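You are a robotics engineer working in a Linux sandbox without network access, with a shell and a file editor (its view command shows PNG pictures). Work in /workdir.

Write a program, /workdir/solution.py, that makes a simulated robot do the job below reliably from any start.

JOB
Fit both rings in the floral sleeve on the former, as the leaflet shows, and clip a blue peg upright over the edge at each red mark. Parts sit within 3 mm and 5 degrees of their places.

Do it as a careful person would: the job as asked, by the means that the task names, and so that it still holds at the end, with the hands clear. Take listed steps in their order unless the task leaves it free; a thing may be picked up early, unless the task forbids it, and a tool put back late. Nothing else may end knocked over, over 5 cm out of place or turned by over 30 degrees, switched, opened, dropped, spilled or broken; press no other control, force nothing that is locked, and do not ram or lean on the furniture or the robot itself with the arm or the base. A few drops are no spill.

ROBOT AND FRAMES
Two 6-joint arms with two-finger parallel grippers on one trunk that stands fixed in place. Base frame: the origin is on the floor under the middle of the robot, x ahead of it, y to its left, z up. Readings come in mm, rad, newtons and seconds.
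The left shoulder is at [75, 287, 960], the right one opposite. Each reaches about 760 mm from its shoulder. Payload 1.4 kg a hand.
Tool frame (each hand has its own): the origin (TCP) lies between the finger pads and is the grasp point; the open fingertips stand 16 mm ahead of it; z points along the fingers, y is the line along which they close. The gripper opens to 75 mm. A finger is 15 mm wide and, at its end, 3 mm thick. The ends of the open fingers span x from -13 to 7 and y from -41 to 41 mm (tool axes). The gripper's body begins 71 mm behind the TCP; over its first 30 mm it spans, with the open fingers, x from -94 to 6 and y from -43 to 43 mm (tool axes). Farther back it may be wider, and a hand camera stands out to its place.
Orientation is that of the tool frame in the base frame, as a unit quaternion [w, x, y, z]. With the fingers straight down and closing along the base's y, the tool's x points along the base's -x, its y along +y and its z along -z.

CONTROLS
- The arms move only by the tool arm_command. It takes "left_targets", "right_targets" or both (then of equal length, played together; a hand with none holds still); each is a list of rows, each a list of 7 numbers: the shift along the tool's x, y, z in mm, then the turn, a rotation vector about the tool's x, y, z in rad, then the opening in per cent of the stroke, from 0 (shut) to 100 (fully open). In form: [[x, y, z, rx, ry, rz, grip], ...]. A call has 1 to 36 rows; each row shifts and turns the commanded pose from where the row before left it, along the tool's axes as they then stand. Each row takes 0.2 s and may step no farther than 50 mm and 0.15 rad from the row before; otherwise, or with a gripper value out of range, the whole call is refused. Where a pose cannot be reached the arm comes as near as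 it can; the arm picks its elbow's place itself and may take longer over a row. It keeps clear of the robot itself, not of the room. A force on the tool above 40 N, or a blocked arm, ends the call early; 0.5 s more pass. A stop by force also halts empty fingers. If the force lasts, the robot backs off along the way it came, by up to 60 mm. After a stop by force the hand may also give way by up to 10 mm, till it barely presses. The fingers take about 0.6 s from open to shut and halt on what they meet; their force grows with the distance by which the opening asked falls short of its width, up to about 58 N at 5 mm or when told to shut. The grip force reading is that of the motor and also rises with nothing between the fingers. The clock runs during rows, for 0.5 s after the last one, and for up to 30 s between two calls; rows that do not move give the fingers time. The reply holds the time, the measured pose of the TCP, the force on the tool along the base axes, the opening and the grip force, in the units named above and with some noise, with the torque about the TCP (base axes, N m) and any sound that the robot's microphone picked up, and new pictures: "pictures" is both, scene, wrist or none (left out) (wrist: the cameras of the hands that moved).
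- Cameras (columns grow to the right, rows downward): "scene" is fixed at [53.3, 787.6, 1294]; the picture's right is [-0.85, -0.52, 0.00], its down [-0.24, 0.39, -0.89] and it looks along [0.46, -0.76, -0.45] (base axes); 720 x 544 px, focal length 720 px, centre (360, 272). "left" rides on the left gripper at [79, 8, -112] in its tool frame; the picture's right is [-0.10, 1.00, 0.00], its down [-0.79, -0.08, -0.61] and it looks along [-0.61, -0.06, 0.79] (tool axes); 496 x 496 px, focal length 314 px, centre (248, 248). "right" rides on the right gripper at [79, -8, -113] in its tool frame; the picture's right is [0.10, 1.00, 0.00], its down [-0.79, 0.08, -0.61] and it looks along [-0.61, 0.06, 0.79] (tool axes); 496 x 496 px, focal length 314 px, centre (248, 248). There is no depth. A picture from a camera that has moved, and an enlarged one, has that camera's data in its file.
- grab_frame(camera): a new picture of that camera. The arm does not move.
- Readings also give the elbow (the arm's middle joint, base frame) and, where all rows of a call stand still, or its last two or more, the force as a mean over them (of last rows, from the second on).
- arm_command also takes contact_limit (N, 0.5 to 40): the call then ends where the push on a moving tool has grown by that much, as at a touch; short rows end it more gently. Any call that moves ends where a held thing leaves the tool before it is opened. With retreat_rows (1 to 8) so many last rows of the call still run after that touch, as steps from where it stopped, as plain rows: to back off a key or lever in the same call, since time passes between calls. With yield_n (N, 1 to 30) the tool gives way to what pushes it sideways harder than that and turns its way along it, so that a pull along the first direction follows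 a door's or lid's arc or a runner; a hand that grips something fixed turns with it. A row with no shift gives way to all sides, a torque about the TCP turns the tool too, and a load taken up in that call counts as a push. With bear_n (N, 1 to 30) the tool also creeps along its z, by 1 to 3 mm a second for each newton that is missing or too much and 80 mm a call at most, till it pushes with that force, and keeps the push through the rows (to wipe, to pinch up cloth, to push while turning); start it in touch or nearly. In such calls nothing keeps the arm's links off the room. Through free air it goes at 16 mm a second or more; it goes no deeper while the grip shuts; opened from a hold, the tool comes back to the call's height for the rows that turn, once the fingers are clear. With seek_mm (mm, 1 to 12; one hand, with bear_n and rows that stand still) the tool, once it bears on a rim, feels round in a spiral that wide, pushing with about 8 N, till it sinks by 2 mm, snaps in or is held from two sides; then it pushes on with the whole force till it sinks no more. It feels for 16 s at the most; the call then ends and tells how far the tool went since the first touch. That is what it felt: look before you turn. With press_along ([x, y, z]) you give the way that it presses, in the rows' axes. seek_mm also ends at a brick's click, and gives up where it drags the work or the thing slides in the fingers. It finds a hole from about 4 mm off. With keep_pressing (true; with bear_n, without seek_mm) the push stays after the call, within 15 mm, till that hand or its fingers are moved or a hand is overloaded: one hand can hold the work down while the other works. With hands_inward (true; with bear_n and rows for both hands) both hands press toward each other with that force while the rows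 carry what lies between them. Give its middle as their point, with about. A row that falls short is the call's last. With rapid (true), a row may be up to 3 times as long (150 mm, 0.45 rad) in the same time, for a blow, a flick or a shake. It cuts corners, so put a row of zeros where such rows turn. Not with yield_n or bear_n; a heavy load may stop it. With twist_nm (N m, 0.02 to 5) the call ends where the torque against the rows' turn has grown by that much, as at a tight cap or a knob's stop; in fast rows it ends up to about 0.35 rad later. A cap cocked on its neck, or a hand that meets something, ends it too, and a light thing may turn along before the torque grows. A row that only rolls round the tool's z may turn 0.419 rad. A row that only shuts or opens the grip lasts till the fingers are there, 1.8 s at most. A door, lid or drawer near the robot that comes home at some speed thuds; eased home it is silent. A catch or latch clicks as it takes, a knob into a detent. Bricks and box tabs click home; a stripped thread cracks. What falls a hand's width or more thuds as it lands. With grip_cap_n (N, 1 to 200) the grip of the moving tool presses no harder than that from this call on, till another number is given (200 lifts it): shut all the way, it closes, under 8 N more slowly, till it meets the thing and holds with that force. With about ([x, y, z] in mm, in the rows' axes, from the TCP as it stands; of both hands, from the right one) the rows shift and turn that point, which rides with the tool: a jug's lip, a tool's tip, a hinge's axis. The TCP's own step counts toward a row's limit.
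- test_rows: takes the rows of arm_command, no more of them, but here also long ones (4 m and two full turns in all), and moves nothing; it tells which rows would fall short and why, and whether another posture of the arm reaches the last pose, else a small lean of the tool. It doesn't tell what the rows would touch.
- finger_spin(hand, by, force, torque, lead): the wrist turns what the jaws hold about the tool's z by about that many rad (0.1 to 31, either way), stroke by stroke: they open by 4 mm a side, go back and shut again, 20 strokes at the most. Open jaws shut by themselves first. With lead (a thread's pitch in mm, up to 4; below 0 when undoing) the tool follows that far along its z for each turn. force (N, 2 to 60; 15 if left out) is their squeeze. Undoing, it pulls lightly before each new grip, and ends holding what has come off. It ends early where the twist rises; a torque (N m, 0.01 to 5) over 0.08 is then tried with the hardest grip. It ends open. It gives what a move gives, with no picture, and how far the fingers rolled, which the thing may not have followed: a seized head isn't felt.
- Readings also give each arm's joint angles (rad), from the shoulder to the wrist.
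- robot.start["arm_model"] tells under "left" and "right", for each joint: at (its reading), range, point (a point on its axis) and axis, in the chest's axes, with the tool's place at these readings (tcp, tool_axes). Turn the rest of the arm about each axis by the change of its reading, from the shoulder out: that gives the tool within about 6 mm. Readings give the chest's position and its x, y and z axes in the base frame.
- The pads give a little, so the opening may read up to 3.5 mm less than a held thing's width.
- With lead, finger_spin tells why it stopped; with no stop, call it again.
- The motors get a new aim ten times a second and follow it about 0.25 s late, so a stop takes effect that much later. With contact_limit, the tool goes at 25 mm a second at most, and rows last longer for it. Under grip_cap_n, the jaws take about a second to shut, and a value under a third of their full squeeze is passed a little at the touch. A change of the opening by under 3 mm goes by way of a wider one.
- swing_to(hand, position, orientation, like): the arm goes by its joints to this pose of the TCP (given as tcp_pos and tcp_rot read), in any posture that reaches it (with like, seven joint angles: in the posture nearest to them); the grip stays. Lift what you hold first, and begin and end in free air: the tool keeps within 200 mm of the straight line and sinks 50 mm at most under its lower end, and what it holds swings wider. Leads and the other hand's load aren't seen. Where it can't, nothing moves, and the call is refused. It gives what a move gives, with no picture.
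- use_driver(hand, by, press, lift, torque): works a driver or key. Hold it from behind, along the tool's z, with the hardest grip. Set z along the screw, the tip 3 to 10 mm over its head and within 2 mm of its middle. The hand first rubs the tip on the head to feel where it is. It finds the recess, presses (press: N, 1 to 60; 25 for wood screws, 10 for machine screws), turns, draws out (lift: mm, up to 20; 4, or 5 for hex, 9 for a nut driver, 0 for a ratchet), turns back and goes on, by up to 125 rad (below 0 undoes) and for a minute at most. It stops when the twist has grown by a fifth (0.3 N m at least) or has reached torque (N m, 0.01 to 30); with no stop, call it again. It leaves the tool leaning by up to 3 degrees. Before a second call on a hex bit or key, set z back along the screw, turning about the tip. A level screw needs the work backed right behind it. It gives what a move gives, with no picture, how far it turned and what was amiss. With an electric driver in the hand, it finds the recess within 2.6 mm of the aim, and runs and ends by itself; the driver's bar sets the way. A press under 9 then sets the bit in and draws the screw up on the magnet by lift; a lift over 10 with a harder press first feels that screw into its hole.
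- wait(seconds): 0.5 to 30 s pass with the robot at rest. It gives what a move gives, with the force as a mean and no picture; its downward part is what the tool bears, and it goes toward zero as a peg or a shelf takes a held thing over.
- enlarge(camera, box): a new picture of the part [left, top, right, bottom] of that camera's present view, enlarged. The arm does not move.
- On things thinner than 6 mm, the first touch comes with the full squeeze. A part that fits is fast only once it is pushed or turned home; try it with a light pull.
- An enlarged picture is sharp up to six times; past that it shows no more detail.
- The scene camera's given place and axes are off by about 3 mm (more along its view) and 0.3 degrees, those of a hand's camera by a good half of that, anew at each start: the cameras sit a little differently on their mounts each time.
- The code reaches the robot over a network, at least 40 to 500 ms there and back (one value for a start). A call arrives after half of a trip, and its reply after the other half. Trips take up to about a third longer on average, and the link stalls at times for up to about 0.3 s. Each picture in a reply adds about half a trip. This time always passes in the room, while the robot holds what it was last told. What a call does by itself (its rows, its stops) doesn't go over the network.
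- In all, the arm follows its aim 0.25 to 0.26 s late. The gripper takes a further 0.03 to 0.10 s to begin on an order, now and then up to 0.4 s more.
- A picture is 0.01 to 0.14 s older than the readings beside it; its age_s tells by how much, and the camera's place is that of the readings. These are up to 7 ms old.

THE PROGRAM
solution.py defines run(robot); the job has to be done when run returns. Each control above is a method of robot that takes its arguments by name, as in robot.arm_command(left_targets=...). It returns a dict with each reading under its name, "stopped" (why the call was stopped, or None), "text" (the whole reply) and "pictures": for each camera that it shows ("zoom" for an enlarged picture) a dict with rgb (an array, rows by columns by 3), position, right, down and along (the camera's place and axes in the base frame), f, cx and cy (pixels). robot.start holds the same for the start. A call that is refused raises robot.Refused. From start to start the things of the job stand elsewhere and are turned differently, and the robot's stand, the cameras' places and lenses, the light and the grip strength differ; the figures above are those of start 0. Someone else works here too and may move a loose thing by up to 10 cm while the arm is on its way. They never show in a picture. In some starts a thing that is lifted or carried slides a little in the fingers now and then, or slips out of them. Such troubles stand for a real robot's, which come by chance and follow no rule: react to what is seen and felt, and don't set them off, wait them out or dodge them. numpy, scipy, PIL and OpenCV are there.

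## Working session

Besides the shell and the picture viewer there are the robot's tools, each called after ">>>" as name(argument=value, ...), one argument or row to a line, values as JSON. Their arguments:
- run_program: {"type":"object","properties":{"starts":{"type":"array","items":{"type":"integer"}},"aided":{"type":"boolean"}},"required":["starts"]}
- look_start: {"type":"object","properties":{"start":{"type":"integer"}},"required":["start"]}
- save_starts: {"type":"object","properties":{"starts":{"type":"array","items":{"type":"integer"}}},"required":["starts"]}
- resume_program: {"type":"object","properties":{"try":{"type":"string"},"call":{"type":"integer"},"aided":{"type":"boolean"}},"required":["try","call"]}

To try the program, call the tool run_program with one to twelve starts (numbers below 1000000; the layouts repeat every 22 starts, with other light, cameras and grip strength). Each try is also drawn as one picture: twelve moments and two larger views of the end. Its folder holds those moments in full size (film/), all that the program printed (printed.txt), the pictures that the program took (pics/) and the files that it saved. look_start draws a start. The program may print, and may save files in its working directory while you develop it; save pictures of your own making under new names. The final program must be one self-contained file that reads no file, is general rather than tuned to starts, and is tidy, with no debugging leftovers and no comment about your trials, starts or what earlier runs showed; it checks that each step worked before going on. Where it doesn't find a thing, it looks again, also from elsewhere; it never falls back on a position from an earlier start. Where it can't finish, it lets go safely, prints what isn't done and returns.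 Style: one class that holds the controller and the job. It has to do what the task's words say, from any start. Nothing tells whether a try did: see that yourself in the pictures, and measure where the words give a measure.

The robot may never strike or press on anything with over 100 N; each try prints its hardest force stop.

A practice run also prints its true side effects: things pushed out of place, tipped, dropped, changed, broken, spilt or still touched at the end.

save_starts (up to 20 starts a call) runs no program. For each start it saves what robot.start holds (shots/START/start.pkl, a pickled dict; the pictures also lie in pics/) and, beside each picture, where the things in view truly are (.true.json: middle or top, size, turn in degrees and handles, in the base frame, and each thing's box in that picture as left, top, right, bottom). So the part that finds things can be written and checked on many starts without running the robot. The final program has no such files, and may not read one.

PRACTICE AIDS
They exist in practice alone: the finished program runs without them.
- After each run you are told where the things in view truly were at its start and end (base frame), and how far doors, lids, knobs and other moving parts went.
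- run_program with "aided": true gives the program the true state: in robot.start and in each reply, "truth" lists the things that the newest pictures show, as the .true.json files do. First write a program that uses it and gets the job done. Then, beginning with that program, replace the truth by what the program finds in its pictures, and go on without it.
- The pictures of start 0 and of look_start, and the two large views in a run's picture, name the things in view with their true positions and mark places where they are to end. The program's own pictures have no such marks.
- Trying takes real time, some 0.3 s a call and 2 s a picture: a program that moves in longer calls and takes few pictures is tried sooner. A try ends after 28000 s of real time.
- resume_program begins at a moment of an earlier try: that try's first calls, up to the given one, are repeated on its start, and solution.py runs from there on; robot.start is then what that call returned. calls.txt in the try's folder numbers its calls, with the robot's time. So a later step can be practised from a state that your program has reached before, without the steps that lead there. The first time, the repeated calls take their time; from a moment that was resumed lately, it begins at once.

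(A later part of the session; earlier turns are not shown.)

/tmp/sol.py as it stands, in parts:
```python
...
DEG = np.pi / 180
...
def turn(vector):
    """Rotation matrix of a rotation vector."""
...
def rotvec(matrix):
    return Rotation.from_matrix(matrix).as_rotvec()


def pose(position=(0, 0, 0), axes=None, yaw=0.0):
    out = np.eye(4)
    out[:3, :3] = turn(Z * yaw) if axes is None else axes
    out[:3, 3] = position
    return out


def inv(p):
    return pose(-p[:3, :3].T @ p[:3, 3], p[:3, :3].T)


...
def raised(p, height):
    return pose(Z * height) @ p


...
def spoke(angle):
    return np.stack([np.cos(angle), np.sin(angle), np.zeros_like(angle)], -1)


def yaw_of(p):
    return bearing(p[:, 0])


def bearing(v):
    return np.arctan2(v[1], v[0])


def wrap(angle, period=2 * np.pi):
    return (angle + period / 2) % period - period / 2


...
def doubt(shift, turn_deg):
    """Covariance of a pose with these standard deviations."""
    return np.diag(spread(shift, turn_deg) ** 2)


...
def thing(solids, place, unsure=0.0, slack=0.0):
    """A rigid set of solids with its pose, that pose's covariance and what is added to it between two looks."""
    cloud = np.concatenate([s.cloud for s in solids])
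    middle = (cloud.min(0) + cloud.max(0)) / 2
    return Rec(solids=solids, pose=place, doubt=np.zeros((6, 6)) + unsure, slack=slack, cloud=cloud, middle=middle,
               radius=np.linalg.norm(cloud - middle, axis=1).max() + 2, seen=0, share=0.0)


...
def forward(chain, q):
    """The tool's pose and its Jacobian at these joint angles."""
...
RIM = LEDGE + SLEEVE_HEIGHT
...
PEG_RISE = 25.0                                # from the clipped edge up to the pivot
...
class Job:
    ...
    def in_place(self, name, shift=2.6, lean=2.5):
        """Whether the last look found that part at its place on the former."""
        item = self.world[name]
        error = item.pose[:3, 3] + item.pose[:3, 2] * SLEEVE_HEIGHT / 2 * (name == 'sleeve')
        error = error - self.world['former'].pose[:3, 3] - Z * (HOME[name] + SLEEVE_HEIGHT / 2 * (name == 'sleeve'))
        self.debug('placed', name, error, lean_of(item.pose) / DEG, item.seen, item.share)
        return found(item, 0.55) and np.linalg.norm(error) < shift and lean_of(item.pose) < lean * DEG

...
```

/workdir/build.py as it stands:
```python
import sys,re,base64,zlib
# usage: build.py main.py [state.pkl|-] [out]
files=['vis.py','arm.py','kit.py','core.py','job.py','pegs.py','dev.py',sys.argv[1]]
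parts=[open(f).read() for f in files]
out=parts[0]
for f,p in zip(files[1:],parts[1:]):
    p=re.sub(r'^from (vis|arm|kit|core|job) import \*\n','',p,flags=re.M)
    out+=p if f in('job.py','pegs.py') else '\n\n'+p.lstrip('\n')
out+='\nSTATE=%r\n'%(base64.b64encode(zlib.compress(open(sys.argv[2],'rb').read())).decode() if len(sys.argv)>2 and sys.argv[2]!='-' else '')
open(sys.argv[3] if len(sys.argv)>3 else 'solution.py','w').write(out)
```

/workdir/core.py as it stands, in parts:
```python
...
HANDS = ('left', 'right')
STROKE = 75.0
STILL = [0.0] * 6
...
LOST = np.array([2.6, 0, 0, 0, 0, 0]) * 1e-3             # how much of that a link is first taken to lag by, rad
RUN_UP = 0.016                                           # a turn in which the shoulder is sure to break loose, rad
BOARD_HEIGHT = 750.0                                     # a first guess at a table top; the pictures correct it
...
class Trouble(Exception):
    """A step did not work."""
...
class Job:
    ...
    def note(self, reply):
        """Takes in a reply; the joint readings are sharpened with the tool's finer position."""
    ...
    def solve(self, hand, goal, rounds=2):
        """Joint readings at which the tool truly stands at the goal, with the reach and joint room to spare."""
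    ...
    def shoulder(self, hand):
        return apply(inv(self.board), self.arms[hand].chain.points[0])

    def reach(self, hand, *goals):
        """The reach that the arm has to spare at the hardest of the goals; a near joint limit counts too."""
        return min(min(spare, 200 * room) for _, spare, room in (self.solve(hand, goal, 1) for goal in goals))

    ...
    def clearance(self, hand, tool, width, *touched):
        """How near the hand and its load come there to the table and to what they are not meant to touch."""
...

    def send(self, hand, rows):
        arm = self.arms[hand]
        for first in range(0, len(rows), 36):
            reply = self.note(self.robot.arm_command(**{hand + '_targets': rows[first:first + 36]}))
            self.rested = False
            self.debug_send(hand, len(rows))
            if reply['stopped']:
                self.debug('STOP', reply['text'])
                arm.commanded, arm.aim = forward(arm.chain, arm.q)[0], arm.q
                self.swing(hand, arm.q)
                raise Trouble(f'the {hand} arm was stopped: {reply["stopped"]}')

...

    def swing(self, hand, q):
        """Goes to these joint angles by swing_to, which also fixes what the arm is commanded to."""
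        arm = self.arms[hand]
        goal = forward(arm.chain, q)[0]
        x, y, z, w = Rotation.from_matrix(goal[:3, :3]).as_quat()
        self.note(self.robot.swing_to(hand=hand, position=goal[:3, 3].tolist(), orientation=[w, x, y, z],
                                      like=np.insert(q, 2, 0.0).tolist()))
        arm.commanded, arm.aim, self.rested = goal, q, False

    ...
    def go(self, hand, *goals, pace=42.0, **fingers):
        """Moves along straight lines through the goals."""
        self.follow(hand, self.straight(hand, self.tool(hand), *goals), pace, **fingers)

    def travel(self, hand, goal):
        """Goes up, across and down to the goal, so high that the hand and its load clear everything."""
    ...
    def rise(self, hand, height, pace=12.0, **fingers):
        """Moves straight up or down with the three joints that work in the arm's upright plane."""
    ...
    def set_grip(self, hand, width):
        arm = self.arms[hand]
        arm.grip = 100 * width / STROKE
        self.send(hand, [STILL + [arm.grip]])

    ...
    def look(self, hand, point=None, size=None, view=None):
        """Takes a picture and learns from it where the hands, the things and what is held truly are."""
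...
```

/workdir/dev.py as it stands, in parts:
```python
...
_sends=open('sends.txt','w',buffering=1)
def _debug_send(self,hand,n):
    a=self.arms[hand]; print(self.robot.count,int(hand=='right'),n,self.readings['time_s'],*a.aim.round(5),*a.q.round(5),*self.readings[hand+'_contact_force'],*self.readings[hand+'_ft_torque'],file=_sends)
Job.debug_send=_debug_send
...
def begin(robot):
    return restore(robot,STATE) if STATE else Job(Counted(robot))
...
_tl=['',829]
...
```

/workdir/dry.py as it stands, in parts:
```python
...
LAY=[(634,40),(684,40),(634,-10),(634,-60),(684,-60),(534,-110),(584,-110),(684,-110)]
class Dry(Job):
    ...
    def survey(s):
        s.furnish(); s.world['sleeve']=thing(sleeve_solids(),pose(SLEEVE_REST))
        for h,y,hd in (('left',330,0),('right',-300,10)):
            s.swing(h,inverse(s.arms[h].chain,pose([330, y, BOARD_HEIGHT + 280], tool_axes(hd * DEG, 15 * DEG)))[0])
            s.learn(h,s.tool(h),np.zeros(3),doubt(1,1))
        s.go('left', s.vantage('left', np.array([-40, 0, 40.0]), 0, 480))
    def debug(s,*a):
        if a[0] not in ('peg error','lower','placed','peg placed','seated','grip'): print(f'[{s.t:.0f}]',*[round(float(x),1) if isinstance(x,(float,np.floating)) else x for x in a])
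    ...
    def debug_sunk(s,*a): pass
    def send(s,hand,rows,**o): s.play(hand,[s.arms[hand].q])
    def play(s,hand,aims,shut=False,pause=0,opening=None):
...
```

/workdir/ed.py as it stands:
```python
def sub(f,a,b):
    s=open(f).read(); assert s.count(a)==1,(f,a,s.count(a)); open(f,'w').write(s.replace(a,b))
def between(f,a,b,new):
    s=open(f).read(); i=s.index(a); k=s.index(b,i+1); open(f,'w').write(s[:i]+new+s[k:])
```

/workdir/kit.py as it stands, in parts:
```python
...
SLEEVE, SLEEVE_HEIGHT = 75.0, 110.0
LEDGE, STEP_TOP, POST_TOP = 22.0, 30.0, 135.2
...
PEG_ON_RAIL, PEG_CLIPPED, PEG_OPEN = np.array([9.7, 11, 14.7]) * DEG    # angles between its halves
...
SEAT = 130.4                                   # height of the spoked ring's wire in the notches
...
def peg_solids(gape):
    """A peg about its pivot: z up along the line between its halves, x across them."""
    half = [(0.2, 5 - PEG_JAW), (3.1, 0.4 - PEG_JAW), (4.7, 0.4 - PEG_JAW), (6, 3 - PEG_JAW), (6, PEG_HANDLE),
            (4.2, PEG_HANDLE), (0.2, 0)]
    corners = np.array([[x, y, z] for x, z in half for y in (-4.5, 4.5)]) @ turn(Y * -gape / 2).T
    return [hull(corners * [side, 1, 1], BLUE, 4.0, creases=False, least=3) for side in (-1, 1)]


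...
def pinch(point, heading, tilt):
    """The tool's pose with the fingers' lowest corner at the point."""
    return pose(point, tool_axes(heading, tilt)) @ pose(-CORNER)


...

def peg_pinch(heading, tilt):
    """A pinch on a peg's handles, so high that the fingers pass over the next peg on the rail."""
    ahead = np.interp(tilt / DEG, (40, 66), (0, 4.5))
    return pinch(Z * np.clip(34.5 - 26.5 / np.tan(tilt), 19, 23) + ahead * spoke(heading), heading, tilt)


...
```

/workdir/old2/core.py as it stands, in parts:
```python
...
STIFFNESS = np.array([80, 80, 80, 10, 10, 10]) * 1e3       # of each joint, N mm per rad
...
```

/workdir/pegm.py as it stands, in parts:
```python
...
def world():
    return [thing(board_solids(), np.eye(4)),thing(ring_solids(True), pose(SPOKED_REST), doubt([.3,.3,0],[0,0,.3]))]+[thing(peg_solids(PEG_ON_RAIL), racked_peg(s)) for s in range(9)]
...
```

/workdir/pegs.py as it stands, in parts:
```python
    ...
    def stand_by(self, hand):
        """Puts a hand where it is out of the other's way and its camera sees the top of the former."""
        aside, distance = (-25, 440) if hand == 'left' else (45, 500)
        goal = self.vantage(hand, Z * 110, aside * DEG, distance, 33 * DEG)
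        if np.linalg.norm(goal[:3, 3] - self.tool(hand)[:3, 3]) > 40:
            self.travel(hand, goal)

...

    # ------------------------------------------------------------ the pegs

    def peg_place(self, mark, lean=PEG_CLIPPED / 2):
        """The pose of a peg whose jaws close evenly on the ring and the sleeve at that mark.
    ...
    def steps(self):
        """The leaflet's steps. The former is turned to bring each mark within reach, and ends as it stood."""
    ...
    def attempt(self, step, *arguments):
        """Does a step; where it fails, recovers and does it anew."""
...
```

```bash
cd /workdir && cat ed.py && python3 - <<'E'
from ed import *
between('core.py',"    def send(self, hand, rows):","    def swing(self, hand, q):",'''    def send(self, **rows):
        """Plays the rows given for one hand, or for both at once."""
        for first in range(0, max(map(len, rows.values())), 36):
            reply = self.note(self.robot.arm_command(**{hand + '_targets': rows[hand][first:first + 36] for hand in rows}))
            self.rested = False
            self.debug_send(rows)
            if reply['stopped']:
                self.debug('STOP', reply['text'])
                for hand in rows:
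                    arm = self.arms[hand]
                    arm.commanded, arm.aim = forward(arm.chain, arm.q)[0], arm.q
                    self.swing(hand, arm.q)
                raise Trouble(f'an arm was stopped: {reply["stopped"]}')

    def rows_to(self, hand, aims):
        """The rows that command these joint angles in turn, one or more for each."""
        arm = self.arms[hand]
        aims, rows = list(aims), []
        while aims:
            step = inv(arm.commanded) @ forward(arm.chain, aims[0])[0]
            shift, spin = step[:3, 3].round(1), rotvec(step[:3, :3]).round(3)    # the robot rounds finer rows
            if np.linalg.norm(shift) > 49 or np.linalg.norm(spin) > 0.148:
                aims.insert(0, (arm.aim + aims[0]) / 2)
            else:
                rows.append([*shift.tolist(), *spin.tolist(), arm.grip])
                arm.commanded, arm.aim = arm.commanded @ pose(shift, turn(spin)), aims.pop(0)
        return rows

    def play(self, hand, aims, shut=False, pause=0, opening=None):
        """Commands these joint angles in turn.

        In the same call the fingers may shut first, and open so wide after a pause of so many rows.
        """
        arm = self.arms[hand]
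        if shut:
            arm.grip = 0
        rows = [STILL + [0]] * shut + self.rows_to(hand, aims) + [STILL + [arm.grip]] * pause
        if opening is not None:
            rows.append(STILL + [100 * opening / STROKE])
        self.send(**{hand: rows})
        arm.grip = rows[-1][-1]

''')
sub('core.py',"self.send(hand, [STILL + [arm.grip]])","self.send(**{hand: [STILL + [arm.grip]]})")
sub('dev.py',"""def _debug_send(self,hand,n):
    a=self.arms[hand]; print(""","""def _debug_send(self,rows):
  for hand in rows:
    n=len(rows[hand]); a=self.arms[hand]; print(""")
sub('dry.py',"def send(s,hand,rows,**o): s.play(hand,[s.arms[hand].q])","def send(s,**rows): [s.play(hand,[s.arms[hand].q]) for hand in rows]")
sub('core.py',"RUN_UP = ","STIFFNESS = np.array([80, 80, 80, 10, 10, 10]) * 1e3     # of the joints, N mm a rad\nRUN_UP = ")
sub('kit.py',"def peg_pinch(",'''def rim_press(angle, heading):
    """The shut fingers laid nearly level across the sleeve's top edge at that bearing."""
    return pinch(SLEEVE * spoke(angle) + Z * SLEEVE_HEIGHT, heading, 86 * DEG) @ pose(Z * 13)


def peg_pinch(''')
sub('pegs.py',"    # ------------------------------------------------------------ the pegs\n",'''    # ------------------------------------------------------------ pressing the sleeve home

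    def press_place(self, hand, near):
        """The tool's pose for pressing on the sleeve's edge between two marks, near that bearing."""
        sleeve = self.world['sleeve'].pose
        angle = near + wrap(yaw_of(self.world['spoked'].pose) - near, 40 * DEG)
        inward = angle + np.pi
        askew = np.clip(wrap(bearing(-self.shoulder(hand)) - inward), -30 * DEG, 30 * DEG)
        for share in (1, 1.25, 1.5):
            goal = sleeve @ pose(yaw=-yaw_of(sleeve)) @ rim_press(angle, inward + share * askew)
            self.debug('press place', hand, angle / DEG, share * askew / DEG, self.reach(hand, goal, raised(goal, 70)), self.clearance(hand, goal, 0, 'sleeve', 'spoked'))
            if self.reach(hand, goal, raised(goal, 70)) > 15:
                return goal
        raise Trouble('the edge of the sleeve cannot be reached')

    def press_sleeve(self, force=16, seconds=4):
        """Presses the sleeve back onto its ledge with both hands, on opposite sides of its top edge."""
        near = {'left': 110 * DEG, 'right': 280 * DEG}
        for hand, arm in self.arms.items():
            arm.grip = 100 * 1 / STROKE
            self.travel(hand, raised(self.press_place(hand, near[hand]), 20))
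            self.look(hand)
            self.go(hand, raised(self.press_place(hand, near[hand]), 8), pace=8)
        ways = {}
        for hand, arm in self.arms.items():
            q = self.solve(hand, self.press_place(hand, near[hand]))[0]
            bearing_down = q - force * forward(arm.chain, q)[1][2] / STIFFNESS
            ways[hand] = np.linspace(q, bearing_down, 9)
        self.debug_press(ways)
        for hand in HANDS:
            self.rise(hand, 30)
        for hand in HANDS:
            self.arms[hand].grip = 100 * 28 / STROKE
            self.stand_by(hand)

    # ------------------------------------------------------------ the pegs
''')
E
cat >> dev.py <<'E'
Job.debug_press=lambda s,w:None
E
cat > dry2.py <<'E'
from dry import *
for k in sys.argv[1]:
    lay=LAY[int(k)]; print('=====',lay); j=Dry(lay); j.survey(); j.world.pop('plain')
    j.world['sleeve'].pose=pose(Z*(LEDGE+3)); j.world['spoked'].pose=pose(Z*SEAT)
    for m in range(9):
        j.world[m]=thing(peg_solids(PEG_CLIPPED),j.peg_place(m)); j.clipped[m]=m
    for h in HANDS: j.stand_by(h)
    j.press_sleeve()
E
python3 build.py m2.py && python3 dry2.py 01257 2>&1 | uniq | cut -c1-200
```

```text
def sub(f,a,b):
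    s=open(f).read(); assert s.count(a)==1,(f,a,s.count(a)); open(f,'w').write(s.replace(a,b))
def between(f,a,b,new):
    s=open(f).read(); i=s.index(a); k=s.index(b,i+1); open(f,'w').write(s[:i]+new+s[k:])
===== (634, 40)
[8] press place left 120.0 30.0 81.4 6.5
[8] NEAR left [30, 30, 30, 30, 30, 30, 17, 18, 16, 19, 21, 8, 8] <module> press_sleeve travel
[13] press place left 120.0 30.0 81.4 6.5
[14] press place right 280.0 -30.0 62.2 6.5
[14] NEAR right [30, 30, 30, 30, 30, 30, 30, 30, 27, 28, 24, 21, 7, 6] <module> press_sleeve travel
[19] press place right 280.0 -30.0 62.2 6.5
[20] press place left 120.0 30.0 81.4 6.5
[20] press place right 280.0 -30.0 62.2 6.5
[20] NEAR left [6, 7, 7] <module> press_sleeve rise
[22] NEAR right [7, 7, 8] <module> press_sleeve rise
===== (684, 40)
[8] press place left 120.0 30.0 108.2 6.5
[8] NEAR left [30, 30, 30, 30, 30, 30, 20, 21, 19, 20, 21, 8, 8] <module> press_sleeve travel
[13] press place left 120.0 30.0 108.2 6.5
[14] press place right 280.0 -30.0 13.6 6.5
[14] press place right 280.0 -37.5 31.6 5.6
[14] NEAR right [30, 30, 30, 30, 30, 30, 30, 30, 30, 30, 29, 28, 24, 21, 9, 9] <module> press_sleeve travel
[19] press place right 280.0 -30.0 13.6 6.5
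[19] press place right 280.0 -37.5 31.6 5.6
[20] press place left 120.0 30.0 108.2 6.5
[20] press place right 280.0 -30.0 13.6 6.5
[20] press place right 280.0 -37.5 31.6 5.6
[20] NEAR left [6, 7, 7] <module> press_sleeve rise
[22] NEAR right [6, 6, 6] <module> press_sleeve rise
===== (634, -10)
[8] press place left 120.0 30.0 89.8 6.5
[8] NEAR left [30, 30, 30, 30, 30, 30, 19, 17, 17, 18, 21, 8, 8] <module> press_sleeve travel
[13] press place left 120.0 30.0 89.8 6.5
[14] press place right 280.0 -30.0 69.5 6.5
[14] NEAR right [30, 30, 30, 30, 30, 30, 30, 30, 30, 30, 24, 20, 8, 8] <module> press_sleeve travel
[19] press place right 280.0 -30.0 69.5 6.5
[20] press place left 120.0 30.0 89.8 6.5
[20] press place right 280.0 -30.0 69.5 6.5
[20] NEAR left [6, 7, 7] <module> press_sleeve rise
[22] NEAR right [7, 7, 8] <module> press_sleeve rise
===== (534, -110)
[8] press place left 120.0 19.1 71.6 8.6
[8] NEAR left [30, 30, 30, 30, 30, 26, 19, 14, 16, 18, 20, 5, 4] <module> press_sleeve travel
[13] press place left 120.0 19.1 71.6 8.6
[14] press place right 280.0 -30.0 46.4 6.5
[14] NEAR right [30, 30, 30, 30, 30, 30, 30, 30, 30, 30, 25, 20, 8, 7] <module> press_sleeve travel
[19] press place right 280.0 -30.0 46.4 6.5
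[21] press place left 120.0 19.1 71.6 8.6
[21] press place right 280.0 -30.0 46.4 6.5
[21] NEAR left [8, 8, 8] <module> press_sleeve rise
[22] NEAR right [7, 8, 8] <module> press_sleeve rise
===== (684, -110)
[8] press place left 120.0 26.7 89.8 7.1
[8] NEAR left [30, 30, 30, 30, 30, 30, 30, 19, 22, 19, 21, 6, 6] <module> press_sleeve travel
[13] press place left 120.0 26.7 89.8 7.1
[14] press place right 280.0 -30.0 19.9 6.5
[14] NEAR right [30, 30, 30, 30, 30, 30, 30, 30, 30, 30, 28, 20, 8, 7] <module> press_sleeve travel
[19] press place right 280.0 -30.0 19.9 6.5
[20] press place left 120.0 26.7 89.8 7.1
[20] press place right 280.0 -30.0 19.9 6.5
[20] NEAR left [6, 7, 7] <module> press_sleeve rise
[22] NEAR right [7, 7, 8] <module> press_sleeve rise
```

```bash
cd /workdir && python3 - <<'E'
from ed import *
sub('pegs.py',"rim_press(angle, inward + share * askew)","rim_press(angle - share * askew / 10, inward + share * askew)")
E
cat > mi.py <<'E'
def run(robot):
    j=begin(robot)
    place=Job.peg_place
    def peg_place(self,mark,lean=PEG_CLIPPED/2):
        p=place(self,mark,lean); p[2,3]=RIM+PEG_RISE-2.5+0.25*len(self.clipped); return p
    Job.peg_place=peg_place
    def debug_press(self,ways):
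        def show(tag):
            for h,a in self.arms.items():
                self.debug('PRESS',tag,h,'F',self.readings[h+'_contact_force'],'moved',((a.q-ways[h][0])*1e3).round(),'tip',(forward(a.chain,a.q)[0]-forward(a.chain,ways[h][0])[0])[:3,3].round(1))
        def to(k,n,still):
            self.send(**{h:self.rows_to(h,np.linspace(a.aim,ways[h][k],n+1)[1:])+[STILL+[a.grip]]*still for h,a in self.arms.items()}); show(k)
        self.note(self.robot.grab_frame(camera='scene'))
        to(0,2,0); to(1,2,2)
        for k in (3,5,6,7,8,8,8):
            to(k,4,12)
            if _tl[1]<829.5: break
        to(0,10,0)
    Job.debug_press=debug_press
    try:
        for step in j.steps():
            j.debug_step(step); j.attempt(*step)
            if len(j.clipped)==9 or (j.clipped and _tl[1]>832):
                j.debug('##### press'); j.world['sleeve'].doubt=j.world['sleeve'].doubt+doubt([2,2,5],[2.5,2.5,0]); j.look('left',Z*105,270)
                j.press_sleeve(20)
                j.world['sleeve'].doubt=j.world['sleeve'].doubt+doubt([2,2,5],[2.5,2.5,0])
                for h in HANDS: j.look(h,Z*105,270)
                j.in_place('sleeve')
    except (Trouble,robot.Refused) as t: print(t)
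E
python3 build.py mi.py
```

```text
(no output)
```

>>> run_program(
  starts=[3,9,13,0,1,2],
  aided=true,
)

```text
start 3: the program ran to its end; ended at 544 s after 435 calls; force stops 0; side effects: none; picture: runs/043_start3/film.png
truly, at the start (base frame, mm): plain ring middle [429.0, 235.0, 767.0], turned -90.0 degrees; floral sleeve middle [534.0, 80.0, 807.0], turned -90.0 degrees; spoked ring middle [529.0, -350.0, 773.0], turned -90.0 degrees; blue peg middle [362.0, -246.0, 806.0], turned 0.0 degrees; blue peg middle [362.0, -277.0, 806.0], turned 0.0 degrees; blue peg middle [362.0, -308.0, 806.0], turned 0.0 degrees; blue peg middle [362.0, -339.0, 806.0], turned 0.0 degrees; blue peg middle [362.0, -370.0, 806.0], turned 0.0 degrees; blue peg middle [362.0, -401.0, 806.0], turned 0.0 degrees; blue peg middle [362.0, -432.0, 806.0], turned 0.0 degrees; blue peg middle [362.0, -463.0, 806.0], turned 0.0 degrees; blue peg middle [362.0, -494.0, 806.0], turned 0.0 degrees; blue peg lever middle [354.0, -339.0, 803.0], turned to 9.7 degrees (shut 0.0, open 15.0); blue peg lever middle [354.0, -308.0, 803.0], turned to 9.7 degrees (shut 0.0, open 15.0); blue peg lever middle [354.0, -370.0, 803.0], turned to 9.7 degrees (shut 0.0, open 15.0); blue peg lever middle [354.0, -277.0, 803.0], turned to 9.7 degrees (shut 0.0, open 15.0)
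truly, at the end (base frame, mm): floral sleeve middle [534.0, -111.0, 832.0], turned -130.0 degrees; spoked ring middle [533.0, -111.0, 888.0], turned -90.0 degrees; blue peg middle [474.0, -61.0, 905.0], turned 34.0 degrees; blue peg middle [559.0, -22.0, 763.0], turned 172.0 degrees; blue peg middle [574.0, -44.0, 906.0], turned 98.0 degrees; blue peg middle [607.0, -85.0, 907.0], turned -60.0 degrees; blue peg middle [607.0, -138.0, 908.0], turned -96.0 degrees; blue peg middle [572.0, -179.0, 906.0], turned -121.0 degrees; blue peg middle [520.0, -188.0, 906.0], turned -178.0 degrees; blue peg middle [474.0, -161.0, 906.0], turned 120.0 degrees; blue peg middle [455.0, -110.0, 907.0], turned 81.0 degrees; blue peg lever middle [568.0, -172.0, 903.0], turned to 11.2 degrees (shut 0.0, open 15.0); blue peg lever middle [521.0, -180.0, 903.0], turned to 10.8 degrees (shut 0.0, open 15.0); blue peg lever middle [480.0, -66.0, 902.0], turned to 11.2 degrees (shut 0.0, open 15.0); blue peg lever middle [599.0, -135.0, 905.0], turned to 10.7 degrees (shut 0.0, open 15.0); blue peg lever middle [480.0, -156.0, 903.0], turned to 10.7 degrees (shut 0.0, open 15.0)
truly, parts that move: blue peg lever turns from 0 (shut) to 15 (open) degrees: 9.7 at the start, 9.5 to 9.7 on the way, 9.5 at the end; blue peg lever turns from 0 (shut) to 15 (open) degrees: 9.7 at the start, 9.5 to 9.7 on the way, 9.5 at the end; blue peg lever turns from 0 (shut) to 15 (open) degrees: 9.7 at the start, 9.5 to 9.7 on the way, 9.5 at the end; blue peg lever turns from 0 (shut) to 15 (open) degrees: 9.7 at the start, 9.6 to 9.7 on the way, 9.6 at the end; blue peg lever turns from 0 (shut) to 15 (open) degrees: 9.7 at the start, 9.5 to 9.7 on the way, 9.5 at the end; blue peg lever turns from 0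 (shut) to 15 (open) degrees: 9.6 at the start, 9.5 to 9.6 on the way, 9.5 at the end; blue peg lever turns from 0 (shut) to 15 (open) degrees: 9.6 at the start, 9.6 to 9.6 on the way, 9.6 at the end; blue peg lever turns from 0 (shut) to 15 (open) degrees: 9.6 at the start, 9.5 to 9.6 on the way, 9.5 at the end
fit_sleeve: the sleeve has moved
an arm was stopped: stopped in row 16 (left hand): the arm was blocked (hand on something outside); the commanded pose is now the measured one

start 9: the program ran to its end; ended at 679 s after 433 calls; force stops 0; side effects: none; picture: runs/043_start9/film.png
truly, at the start (base frame, mm): plain ring middle [479.0, 235.0, 767.0], turned -90.0 degrees; floral sleeve middle [584.0, 80.0, 807.0], turned -90.0 degrees; spoked ring middle [579.0, -350.0, 773.0], turned -90.0 degrees; blue peg middle [412.0, -246.0, 806.0], turned 0.0 degrees; blue peg middle [412.0, -277.0, 806.0], turned 0.0 degrees; blue peg middle [412.0, -308.0, 806.0], turned 0.0 degrees; blue peg middle [412.0, -370.0, 806.0], turned 0.0 degrees; blue peg middle [412.0, -432.0, 806.0], turned 0.0 degrees; blue peg middle [412.0, -463.0, 806.0], turned 0.0 degrees; blue peg middle [412.0, -494.0, 806.0], turned 0.0 degrees; blue peg lever middle [404.0, -494.0, 803.0], turned to 9.7 degrees (shut 0.0, open 15.0); blue peg lever middle [404.0, -463.0, 803.0], turned to 9.7 degrees (shut 0.0, open 15.0); blue peg lever middle [404.0, -432.0, 803.0], turned to 9.7 degrees (shut 0.0, open 15.0); blue peg lever middle [404.0, -401.0, 803.0], turned to 9.7 degrees (shut 0.0, open 15.0); blue peg lever middle [404.0, -370.0, 803.0], turned to 9.7 degrees (shut 0.0, open 15.0); blue peg lever middle [404.0, -339.0, 803.0], turned to 9.7 degrees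 (shut 0.0, open 15.0)
truly, at the end (base frame, mm): plain ring middle [585.0, -109.0, 775.0], turned -143.0 degrees; floral sleeve middle [585.0, -111.0, 839.0], turned -121.0 degrees; spoked ring middle [585.0, -109.0, 888.0], turned -91.0 degrees; blue peg middle [526.0, -59.0, 905.0], turned -107.0 degrees; blue peg middle [571.0, -33.0, 908.0], turned -26.0 degrees; blue peg middle [626.0, -43.0, 912.0], turned -81.0 degrees; blue peg middle [659.0, -84.0, 915.0], turned -90.0 degrees; blue peg middle [658.0, -138.0, 915.0], turned -98.0 degrees; blue peg middle [623.0, -177.0, 924.0], turned -81.0 degrees; blue peg middle [571.0, -186.0, 922.0], turned -102.0 degrees; blue peg middle [526.0, -160.0, 921.0], turned -136.0 degrees; blue peg middle [507.0, -110.0, 914.0], turned -44.0 degrees; blue peg lever middle [619.0, -171.0, 920.0], turned to 2.1 degrees (shut 0.0, open 15.0); blue peg lever middle [572.0, -179.0, 919.0], turned to 2.2 degrees (shut 0.0, open 15.0); blue peg lever middle [573.0, -40.0, 905.0], turned to 8.3 degrees (shut 0.0, open 15.0); blue peg lever middle [531.0, -64.0, 903.0], turned to 9.7 degrees (shut 0.0, open 15.0)
truly, parts that move: blue peg lever turns from 0 (shut) to 15 (open) degrees: 9.7 at the start, 9.5 to 9.7 on the way, 9.5 at the end; blue peg lever turns from 0 (shut) to 15 (open) degrees: 9.7 at the start, 9.5 to 9.7 on the way, 9.5 at the end; blue peg lever turns from 0 (shut) to 15 (open) degrees: 9.7 at the start, 9.5 to 9.7 on the way, 9.5 at the end; blue peg lever turns from 0 (shut) to 15 (open) degrees: 9.7 at the start, 9.5 to 9.7 on the way, 9.5 at the end; blue peg lever turns from 0 (shut) to 15 (open) degrees: 9.7 at the start, 9.5 to 9.7 on the way, 9.5 at the end; blue peg lever turns from 0 (shut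) to 15 (open) degrees: 9.7 at the start, 9.5 to 9.7 on the way, 9.5 at the end; blue peg lever turns from 0 (shut) to 15 (open) degrees: 9.7 at the start, 9.5 to 9.7 on the way, 9.5 at the end; blue peg lever turns from 0 (shut) to 15 (open) degrees: 9.7 at the start, 9.5 to 9.7 on the way, 9.5 at the end
an arm was stopped: stopped in row 4 (left hand): the arm was blocked (hand on something outside); the commanded pose is now the measured one

start 13: the program ran to its end; ended at 548 s after 444 calls; force stops 0; side effects: none; picture: runs/043_start13/film.png
truly, at the start (base frame, mm): plain ring middle [529.0, 285.0, 767.0], turned -90.0 degrees; floral sleeve middle [710.0, 136.0, 807.0], turned 165.0 degrees; spoked ring middle [629.0, -300.0, 773.0], turned -90.0 degrees; blue peg middle [462.0, -196.0, 806.0], turned 0.0 degrees; blue peg middle [462.0, -227.0, 806.0], turned 0.0 degrees; blue peg middle [462.0, -258.0, 806.0], turned 0.0 degrees; blue peg middle [462.0, -289.0, 806.0], turned 0.0 degrees; blue peg middle [462.0, -320.0, 806.0], turned 0.0 degrees; blue peg middle [462.0, -351.0, 806.0], turned 0.0 degrees; blue peg middle [462.0, -382.0, 806.0], turned 0.0 degrees; blue peg middle [462.0, -413.0, 806.0], turned 0.0 degrees; blue peg middle [462.0, -444.0, 806.0], turned 0.0 degrees; blue peg lever middle [454.0, -444.0, 803.0], turned to 9.7 degrees (shut 0.0, open 15.0); blue peg lever middle [454.0, -413.0, 803.0], turned to 9.7 degrees (shut 0.0, open 15.0); blue peg lever middle [454.0, -382.0, 803.0], turned to 9.7 degrees (shut 0.0, open 15.0); blue peg lever middle [454.0, -351.0, 803.0], turned to 9.7 degrees (shut 0.0, open 15.0)
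truly, at the end (base frame, mm): floral sleeve middle [635.0, -61.0, 830.0], turned 119.0 degrees; spoked ring middle [635.0, -60.0, 888.0], turned -91.0 degrees; blue peg middle [576.0, -10.0, 905.0], turned 161.0 degrees; blue peg middle [622.0, 16.0, 903.0], turned 13.0 degrees; blue peg middle [675.0, 6.0, 908.0], turned -24.0 degrees; blue peg middle [709.0, -36.0, 909.0], turned -72.0 degrees; blue peg middle [708.0, -89.0, 907.0], turned -112.0 degrees; blue peg middle [672.0, -129.0, 905.0], turned -128.0 degrees; blue peg middle [619.0, -137.0, 908.0], turned -174.0 degrees; blue peg middle [573.0, -109.0, 908.0], turned 164.0 degrees; blue peg middle [557.0, -60.0, 913.0], turned 95.0 degrees; blue peg lever middle [668.0, -122.0, 903.0], turned to 12.9 degrees (shut 0.0, open 15.0); blue peg lever middle [621.0, -129.0, 905.0], turned to 12.1 degrees (shut 0.0, open 15.0); blue peg lever middle [700.0, -86.0, 904.0], turned to 11.0 degrees (shut 0.0, open 15.0); blue peg lever middle [579.0, -104.0, 906.0], turned to 11.4 degrees (shut 0.0, open 15.0); pegging board middle [579.0, -60.0, 766.0], turned -90.0 degrees
truly, parts that move: blue peg lever turns from 0 (shut) to 15 (open) degrees: 9.7 at the start, 9.6 to 9.7 on the way, 9.6 at the end; blue peg lever turns from 0 (shut) to 15 (open) degrees: 9.7 at the start, 9.5 to 9.7 on the way, 9.5 at the end; blue peg lever turns from 0 (shut) to 15 (open) degrees: 9.7 at the start, 9.5 to 9.7 on the way, 9.5 at the end; blue peg lever turns from 0 (shut) to 15 (open) degrees: 9.7 at the start, 9.5 to 9.7 on the way, 9.5 at the end; blue peg lever turns from 0 (shut) to 15 (open) degrees: 9.7 at the start, 9.5 to 9.7 on the way, 9.5 at the end; blue peg lever turns from 0 (shut) to 15 (open) degrees: 9.7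 at the start, 9.5 to 9.7 on the way, 9.5 at the end; blue peg lever turns from 0 (shut) to 15 (open) degrees: 9.7 at the start, 9.5 to 9.7 on the way, 9.5 at the end; blue peg lever turns from 0 (shut) to 15 (open) degrees: 9.7 at the start, 9.5 to 9.7 on the way, 9.5 at the end
an arm was stopped: stopped in row 16 (right hand): the arm was blocked (hand on something outside); the commanded pose is now the measured one

start 0: the program ran to its end; ended at 663 s after 443 calls; force stops 0; side effects: none; picture: runs/043_start0/film.png
truly, at the start (base frame, mm): plain ring middle [529.0, 385.0, 767.0], turned -90.0 degrees; floral sleeve middle [634.0, 230.0, 807.0], turned -90.0 degrees; spoked ring middle [629.0, -200.0, 773.0], turned -90.0 degrees; blue peg middle [462.0, -96.0, 806.0], turned 0.0 degrees; blue peg middle [462.0, -127.0, 806.0], turned 0.0 degrees; blue peg middle [462.0, -158.0, 806.0], turned 0.0 degrees; blue peg middle [462.0, -189.0, 806.0], turned 0.0 degrees; blue peg middle [462.0, -220.0, 806.0], turned 0.0 degrees; blue peg middle [462.0, -251.0, 806.0], turned 0.0 degrees; blue peg middle [462.0, -282.0, 806.0], turned 0.0 degrees; blue peg middle [462.0, -313.0, 806.0], turned 0.0 degrees; blue peg middle [462.0, -344.0, 806.0], turned 0.0 degrees; blue peg lever middle [454.0, -344.0, 803.0], turned to 9.7 degrees (shut 0.0, open 15.0); blue peg lever middle [454.0, -313.0, 803.0], turned to 9.7 degrees (shut 0.0, open 15.0); blue peg lever middle [454.0, -282.0, 803.0], turned to 9.7 degrees (shut 0.0, open 15.0); blue peg lever middle [454.0, -251.0, 803.0], turned to 9.7 degrees (shut 0.0, open 15.0)
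truly, at the end (base frame, mm): floral sleeve middle [634.0, 41.0, 831.0], turned -130.0 degrees; spoked ring middle [634.0, 40.0, 888.0], turned -91.0 degrees; blue peg middle [574.0, -9.0, 906.0], turned -19.0 degrees; blue peg middle [707.0, 14.0, 906.0], turned 61.0 degrees; blue peg middle [620.0, 118.0, 906.0], turned 69.0 degrees; blue peg middle [574.0, 91.0, 906.0], turned 124.0 degrees; blue peg middle [674.0, 108.0, 907.0], turned 46.0 degrees; blue peg middle [708.0, 66.0, 905.0], turned 71.0 degrees; blue peg middle [672.0, -27.0, 904.0], turned 51.0 degrees; blue peg middle [621.0, -36.0, 906.0], turned 87.0 degrees; blue peg middle [556.0, 40.0, 907.0], turned -176.0 degrees; blue peg lever middle [621.0, 110.0, 903.0], turned to 12.3 degrees (shut 0.0, open 15.0); blue peg lever middle [668.0, -21.0, 902.0], turned to 10.2 degrees (shut 0.0, open 15.0); blue peg lever middle [623.0, -29.0, 904.0], turned to 10.1 degrees (shut 0.0, open 15.0); blue peg lever middle [580.0, 86.0, 903.0], turned to 12.5 degrees (shut 0.0, open 15.0); blue peg lever middle [670.0, 101.0, 904.0], turned to 10.9 degrees (shut 0.0, open 15.0)
truly, parts that move: blue peg lever turns from 0 (shut) to 15 (open) degrees: 9.7 at the start, 9.5 to 9.7 on the way, 9.5 at the end; blue peg lever turns from 0 (shut) to 15 (open) degrees: 9.7 at the start, 9.5 to 9.7 on the way, 9.5 at the end; blue peg lever turns from 0 (shut) to 15 (open) degrees: 9.7 at the start, 9.5 to 9.7 on the way, 9.5 at the end; blue peg lever turns from 0 (shut) to 15 (open) degrees: 9.7 at the start, 9.5 to 9.7 on the way, 9.5 at the end; blue peg lever turns from 0 (shut) to 15 (open) degrees: 9.7 at the start, 9.6 to 9.7 on the way, 9.6 at the end; blue peg lever turns from 0 (shut) to 15 (open) degrees: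 9.7 at the start, 9.5 to 9.7 on the way, 9.5 at the end; blue peg lever turns from 0 (shut) to 15 (open) degrees: 9.7 at the start, 9.5 to 9.7 on the way, 9.5 at the end; blue peg lever turns from 0 (shut) to 15 (open) degrees: 9.7 at the start, 9.5 to 9.7 on the way, 9.5 at the end
an arm was stopped: stopped in row 16 (left hand): the arm was blocked (hand on something outside); the commanded pose is now the measured one

start 1: the program ran to its end; ended at 605 s after 518 calls; force stops 0; side effects: none; picture: runs/043_start1/film.png
truly, at the start (base frame, mm): plain ring middle [579.0, 285.0, 767.0], turned -90.0 degrees; floral sleeve middle [684.0, 130.0, 807.0], turned -90.0 degrees; spoked ring middle [679.0, -300.0, 773.0], turned -90.0 degrees; blue peg middle [512.0, -196.0, 806.0], turned 0.0 degrees; blue peg middle [512.0, -227.0, 806.0], turned 0.0 degrees; blue peg middle [512.0, -258.0, 806.0], turned 0.0 degrees; blue peg middle [512.0, -289.0, 806.0], turned 0.0 degrees; blue peg middle [512.0, -320.0, 806.0], turned 0.0 degrees; blue peg middle [512.0, -351.0, 806.0], turned 0.0 degrees; blue peg middle [512.0, -382.0, 806.0], turned 0.0 degrees; blue peg middle [512.0, -413.0, 806.0], turned 0.0 degrees; blue peg middle [512.0, -444.0, 806.0], turned 0.0 degrees; blue peg lever middle [504.0, -444.0, 803.0], turned to 9.7 degrees (shut 0.0, open 15.0); blue peg lever middle [504.0, -413.0, 803.0], turned to 9.7 degrees (shut 0.0, open 15.0); blue peg lever middle [504.0, -382.0, 803.0], turned to 9.7 degrees (shut 0.0, open 15.0); blue peg lever middle [504.0, -351.0, 803.0], turned to 9.7 degrees (shut 0.0, open 15.0)
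truly, at the end (base frame, mm): plain ring middle [685.0, -59.0, 775.0], turned -136.0 degrees; floral sleeve middle [685.0, -58.0, 832.0], turned -120.0 degrees; spoked ring middle [686.0, -59.0, 888.0], turned -86.0 degrees; blue peg middle [622.0, -13.0, 907.0], turned 141.0 degrees; blue peg middle [666.0, 17.0, 905.0], turned 121.0 degrees; blue peg middle [720.0, 11.0, 906.0], turned 127.0 degrees; blue peg middle [756.0, -26.0, 905.0], turned 99.0 degrees; blue peg middle [761.0, -79.0, 903.0], turned -119.0 degrees; blue peg middle [729.0, -124.0, 907.0], turned 92.0 degrees; blue peg middle [679.0, -137.0, 906.0], turned 121.0 degrees; blue peg middle [630.0, -115.0, 908.0], turned 116.0 degrees; blue peg middle [608.0, -69.0, 904.0], turned -169.0 degrees; blue peg lever middle [668.0, 9.0, 903.0], turned to 12.8 degrees (shut 0.0, open 15.0); blue peg lever middle [679.0, -129.0, 904.0], turned to 10.9 degrees (shut 0.0, open 15.0); blue peg lever middle [725.0, -117.0, 905.0], turned to 10.2 degrees (shut 0.0, open 15.0); blue peg lever middle [628.0, -18.0, 904.0], turned to 12.2 degrees (shut 0.0, open 15.0)
truly, parts that move: blue peg lever turns from 0 (shut) to 15 (open) degrees: 9.7 at the start, 9.7 to 9.7 on the way, 9.7 at the end; blue peg lever turns from 0 (shut) to 15 (open) degrees: 9.7 at the start, 9.7 to 9.7 on the way, 9.7 at the end; blue peg lever turns from 0 (shut) to 15 (open) degrees: 9.7 at the start, 9.7 to 9.7 on the way, 9.7 at the end; blue peg lever turns from 0 (shut) to 15 (open) degrees: 9.7 at the start, 9.6 to 9.7 on the way, 9.6 at the end; blue peg lever turns from 0 (shut) to 15 (open) degrees: 9.7 at the start, 9.6 to 9.7 on the way, 9.6 at the end; blue peg lever turns from 0 (shut) to 15 (open) degrees: 9.7 at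 the start, 9.6 to 9.7 on the way, 9.6 at the end; blue peg lever turns from 0 (shut) to 15 (open) degrees: 9.7 at the start, 9.6 to 9.7 on the way, 9.6 at the end; blue peg lever turns from 0 (shut) to 15 (open) degrees: 9.7 at the start, 9.5 to 9.7 on the way, 9.5 at the end
an arm was stopped: stopped in row 16 (left hand): the arm was blocked (hand on something outside); the commanded pose is now the measured one

start 2: the program ran to its end; ended at 641 s after 491 calls; force stops 0; side effects: none; picture: runs/043_start2/film.png
truly, at the start (base frame, mm): plain ring middle [529.0, 335.0, 767.0], turned -90.0 degrees; floral sleeve middle [634.0, 180.0, 807.0], turned -90.0 degrees; spoked ring middle [629.0, -250.0, 773.0], turned -90.0 degrees; blue peg middle [462.0, -146.0, 806.0], turned 0.0 degrees; blue peg middle [462.0, -177.0, 806.0], turned 0.0 degrees; blue peg middle [462.0, -208.0, 806.0], turned 0.0 degrees; blue peg middle [462.0, -239.0, 806.0], turned 0.0 degrees; blue peg middle [462.0, -270.0, 806.0], turned 0.0 degrees; blue peg middle [462.0, -301.0, 806.0], turned 0.0 degrees; blue peg middle [462.0, -332.0, 806.0], turned 0.0 degrees; blue peg middle [462.0, -363.0, 806.0], turned 0.0 degrees; blue peg middle [462.0, -394.0, 806.0], turned 0.0 degrees; blue peg lever middle [454.0, -394.0, 803.0], turned to 9.7 degrees (shut 0.0, open 15.0); blue peg lever middle [454.0, -363.0, 803.0], turned to 9.7 degrees (shut 0.0, open 15.0); blue peg lever middle [454.0, -332.0, 803.0], turned to 9.7 degrees (shut 0.0, open 15.0); blue peg lever middle [454.0, -146.0, 803.0], turned to 9.7 degrees (shut 0.0, open 15.0)
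truly, at the end (base frame, mm): plain ring middle [635.0, -10.0, 775.0], turned -143.0 degrees; floral sleeve middle [635.0, -9.0, 833.0], turned -131.0 degrees; spoked ring middle [635.0, -10.0, 888.0], turned -91.0 degrees; blue peg middle [576.0, -60.0, 907.0], turned -51.0 degrees; blue peg middle [709.0, -37.0, 907.0], turned 86.0 degrees; blue peg middle [624.0, 68.0, 908.0], turned 168.0 degrees; blue peg middle [577.0, 42.0, 905.0], turned -153.0 degrees; blue peg middle [675.0, 58.0, 909.0], turned 136.0 degrees; blue peg middle [709.0, 17.0, 909.0], turned 114.0 degrees; blue peg middle [675.0, -77.0, 907.0], turned 66.0 degrees; blue peg middle [622.0, -87.0, 907.0], turned 28.0 degrees; blue peg middle [557.0, -10.0, 908.0], turned -104.0 degrees; blue peg lever middle [671.0, -71.0, 904.0], turned to 10.5 degrees (shut 0.0, open 15.0); blue peg lever middle [623.0, -79.0, 904.0], turned to 10.5 degrees (shut 0.0, open 15.0); blue peg lever middle [625.0, 60.0, 906.0], turned to 10.3 degrees (shut 0.0, open 15.0); blue peg lever middle [583.0, 36.0, 902.0], turned to 11.6 degrees (shut 0.0, open 15.0)
truly, parts that move: blue peg lever turns from 0 (shut) to 15 (open) degrees: 9.7 at the start, 9.5 to 9.7 on the way, 9.5 at the end; blue peg lever turns from 0 (shut) to 15 (open) degrees: 9.7 at the start, 9.5 to 9.7 on the way, 9.5 at the end; blue peg lever turns from 0 (shut) to 15 (open) degrees: 9.7 at the start, 9.5 to 9.7 on the way, 9.5 at the end; blue peg lever turns from 0 (shut) to 15 (open) degrees: 9.7 at the start, 9.5 to 9.7 on the way, 9.5 at the end; blue peg lever turns from 0 (shut) to 15 (open) degrees: 9.7 at the start, 9.5 to 9.7 on the way, 9.5 at the end; blue peg lever turns from 0 (shut) to 15 (open) degrees: 9.7 at the start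, 9.5 to 9.7 on the way, 9.5 at the end; blue peg lever turns from 0 (shut) to 15 (open) degrees: 9.7 at the start, 9.5 to 9.7 on the way, 9.5 at the end; blue peg lever turns from 0 (shut) to 15 (open) degrees: 9.7 at the start, 9.6 to 9.7 on the way, 9.6 at the end
clip_peg: a peg does not get down over the edge
an arm was stopped: stopped in row 16 (left hand): the arm was blocked (hand on something outside); the commanded pose is now the measured one
```

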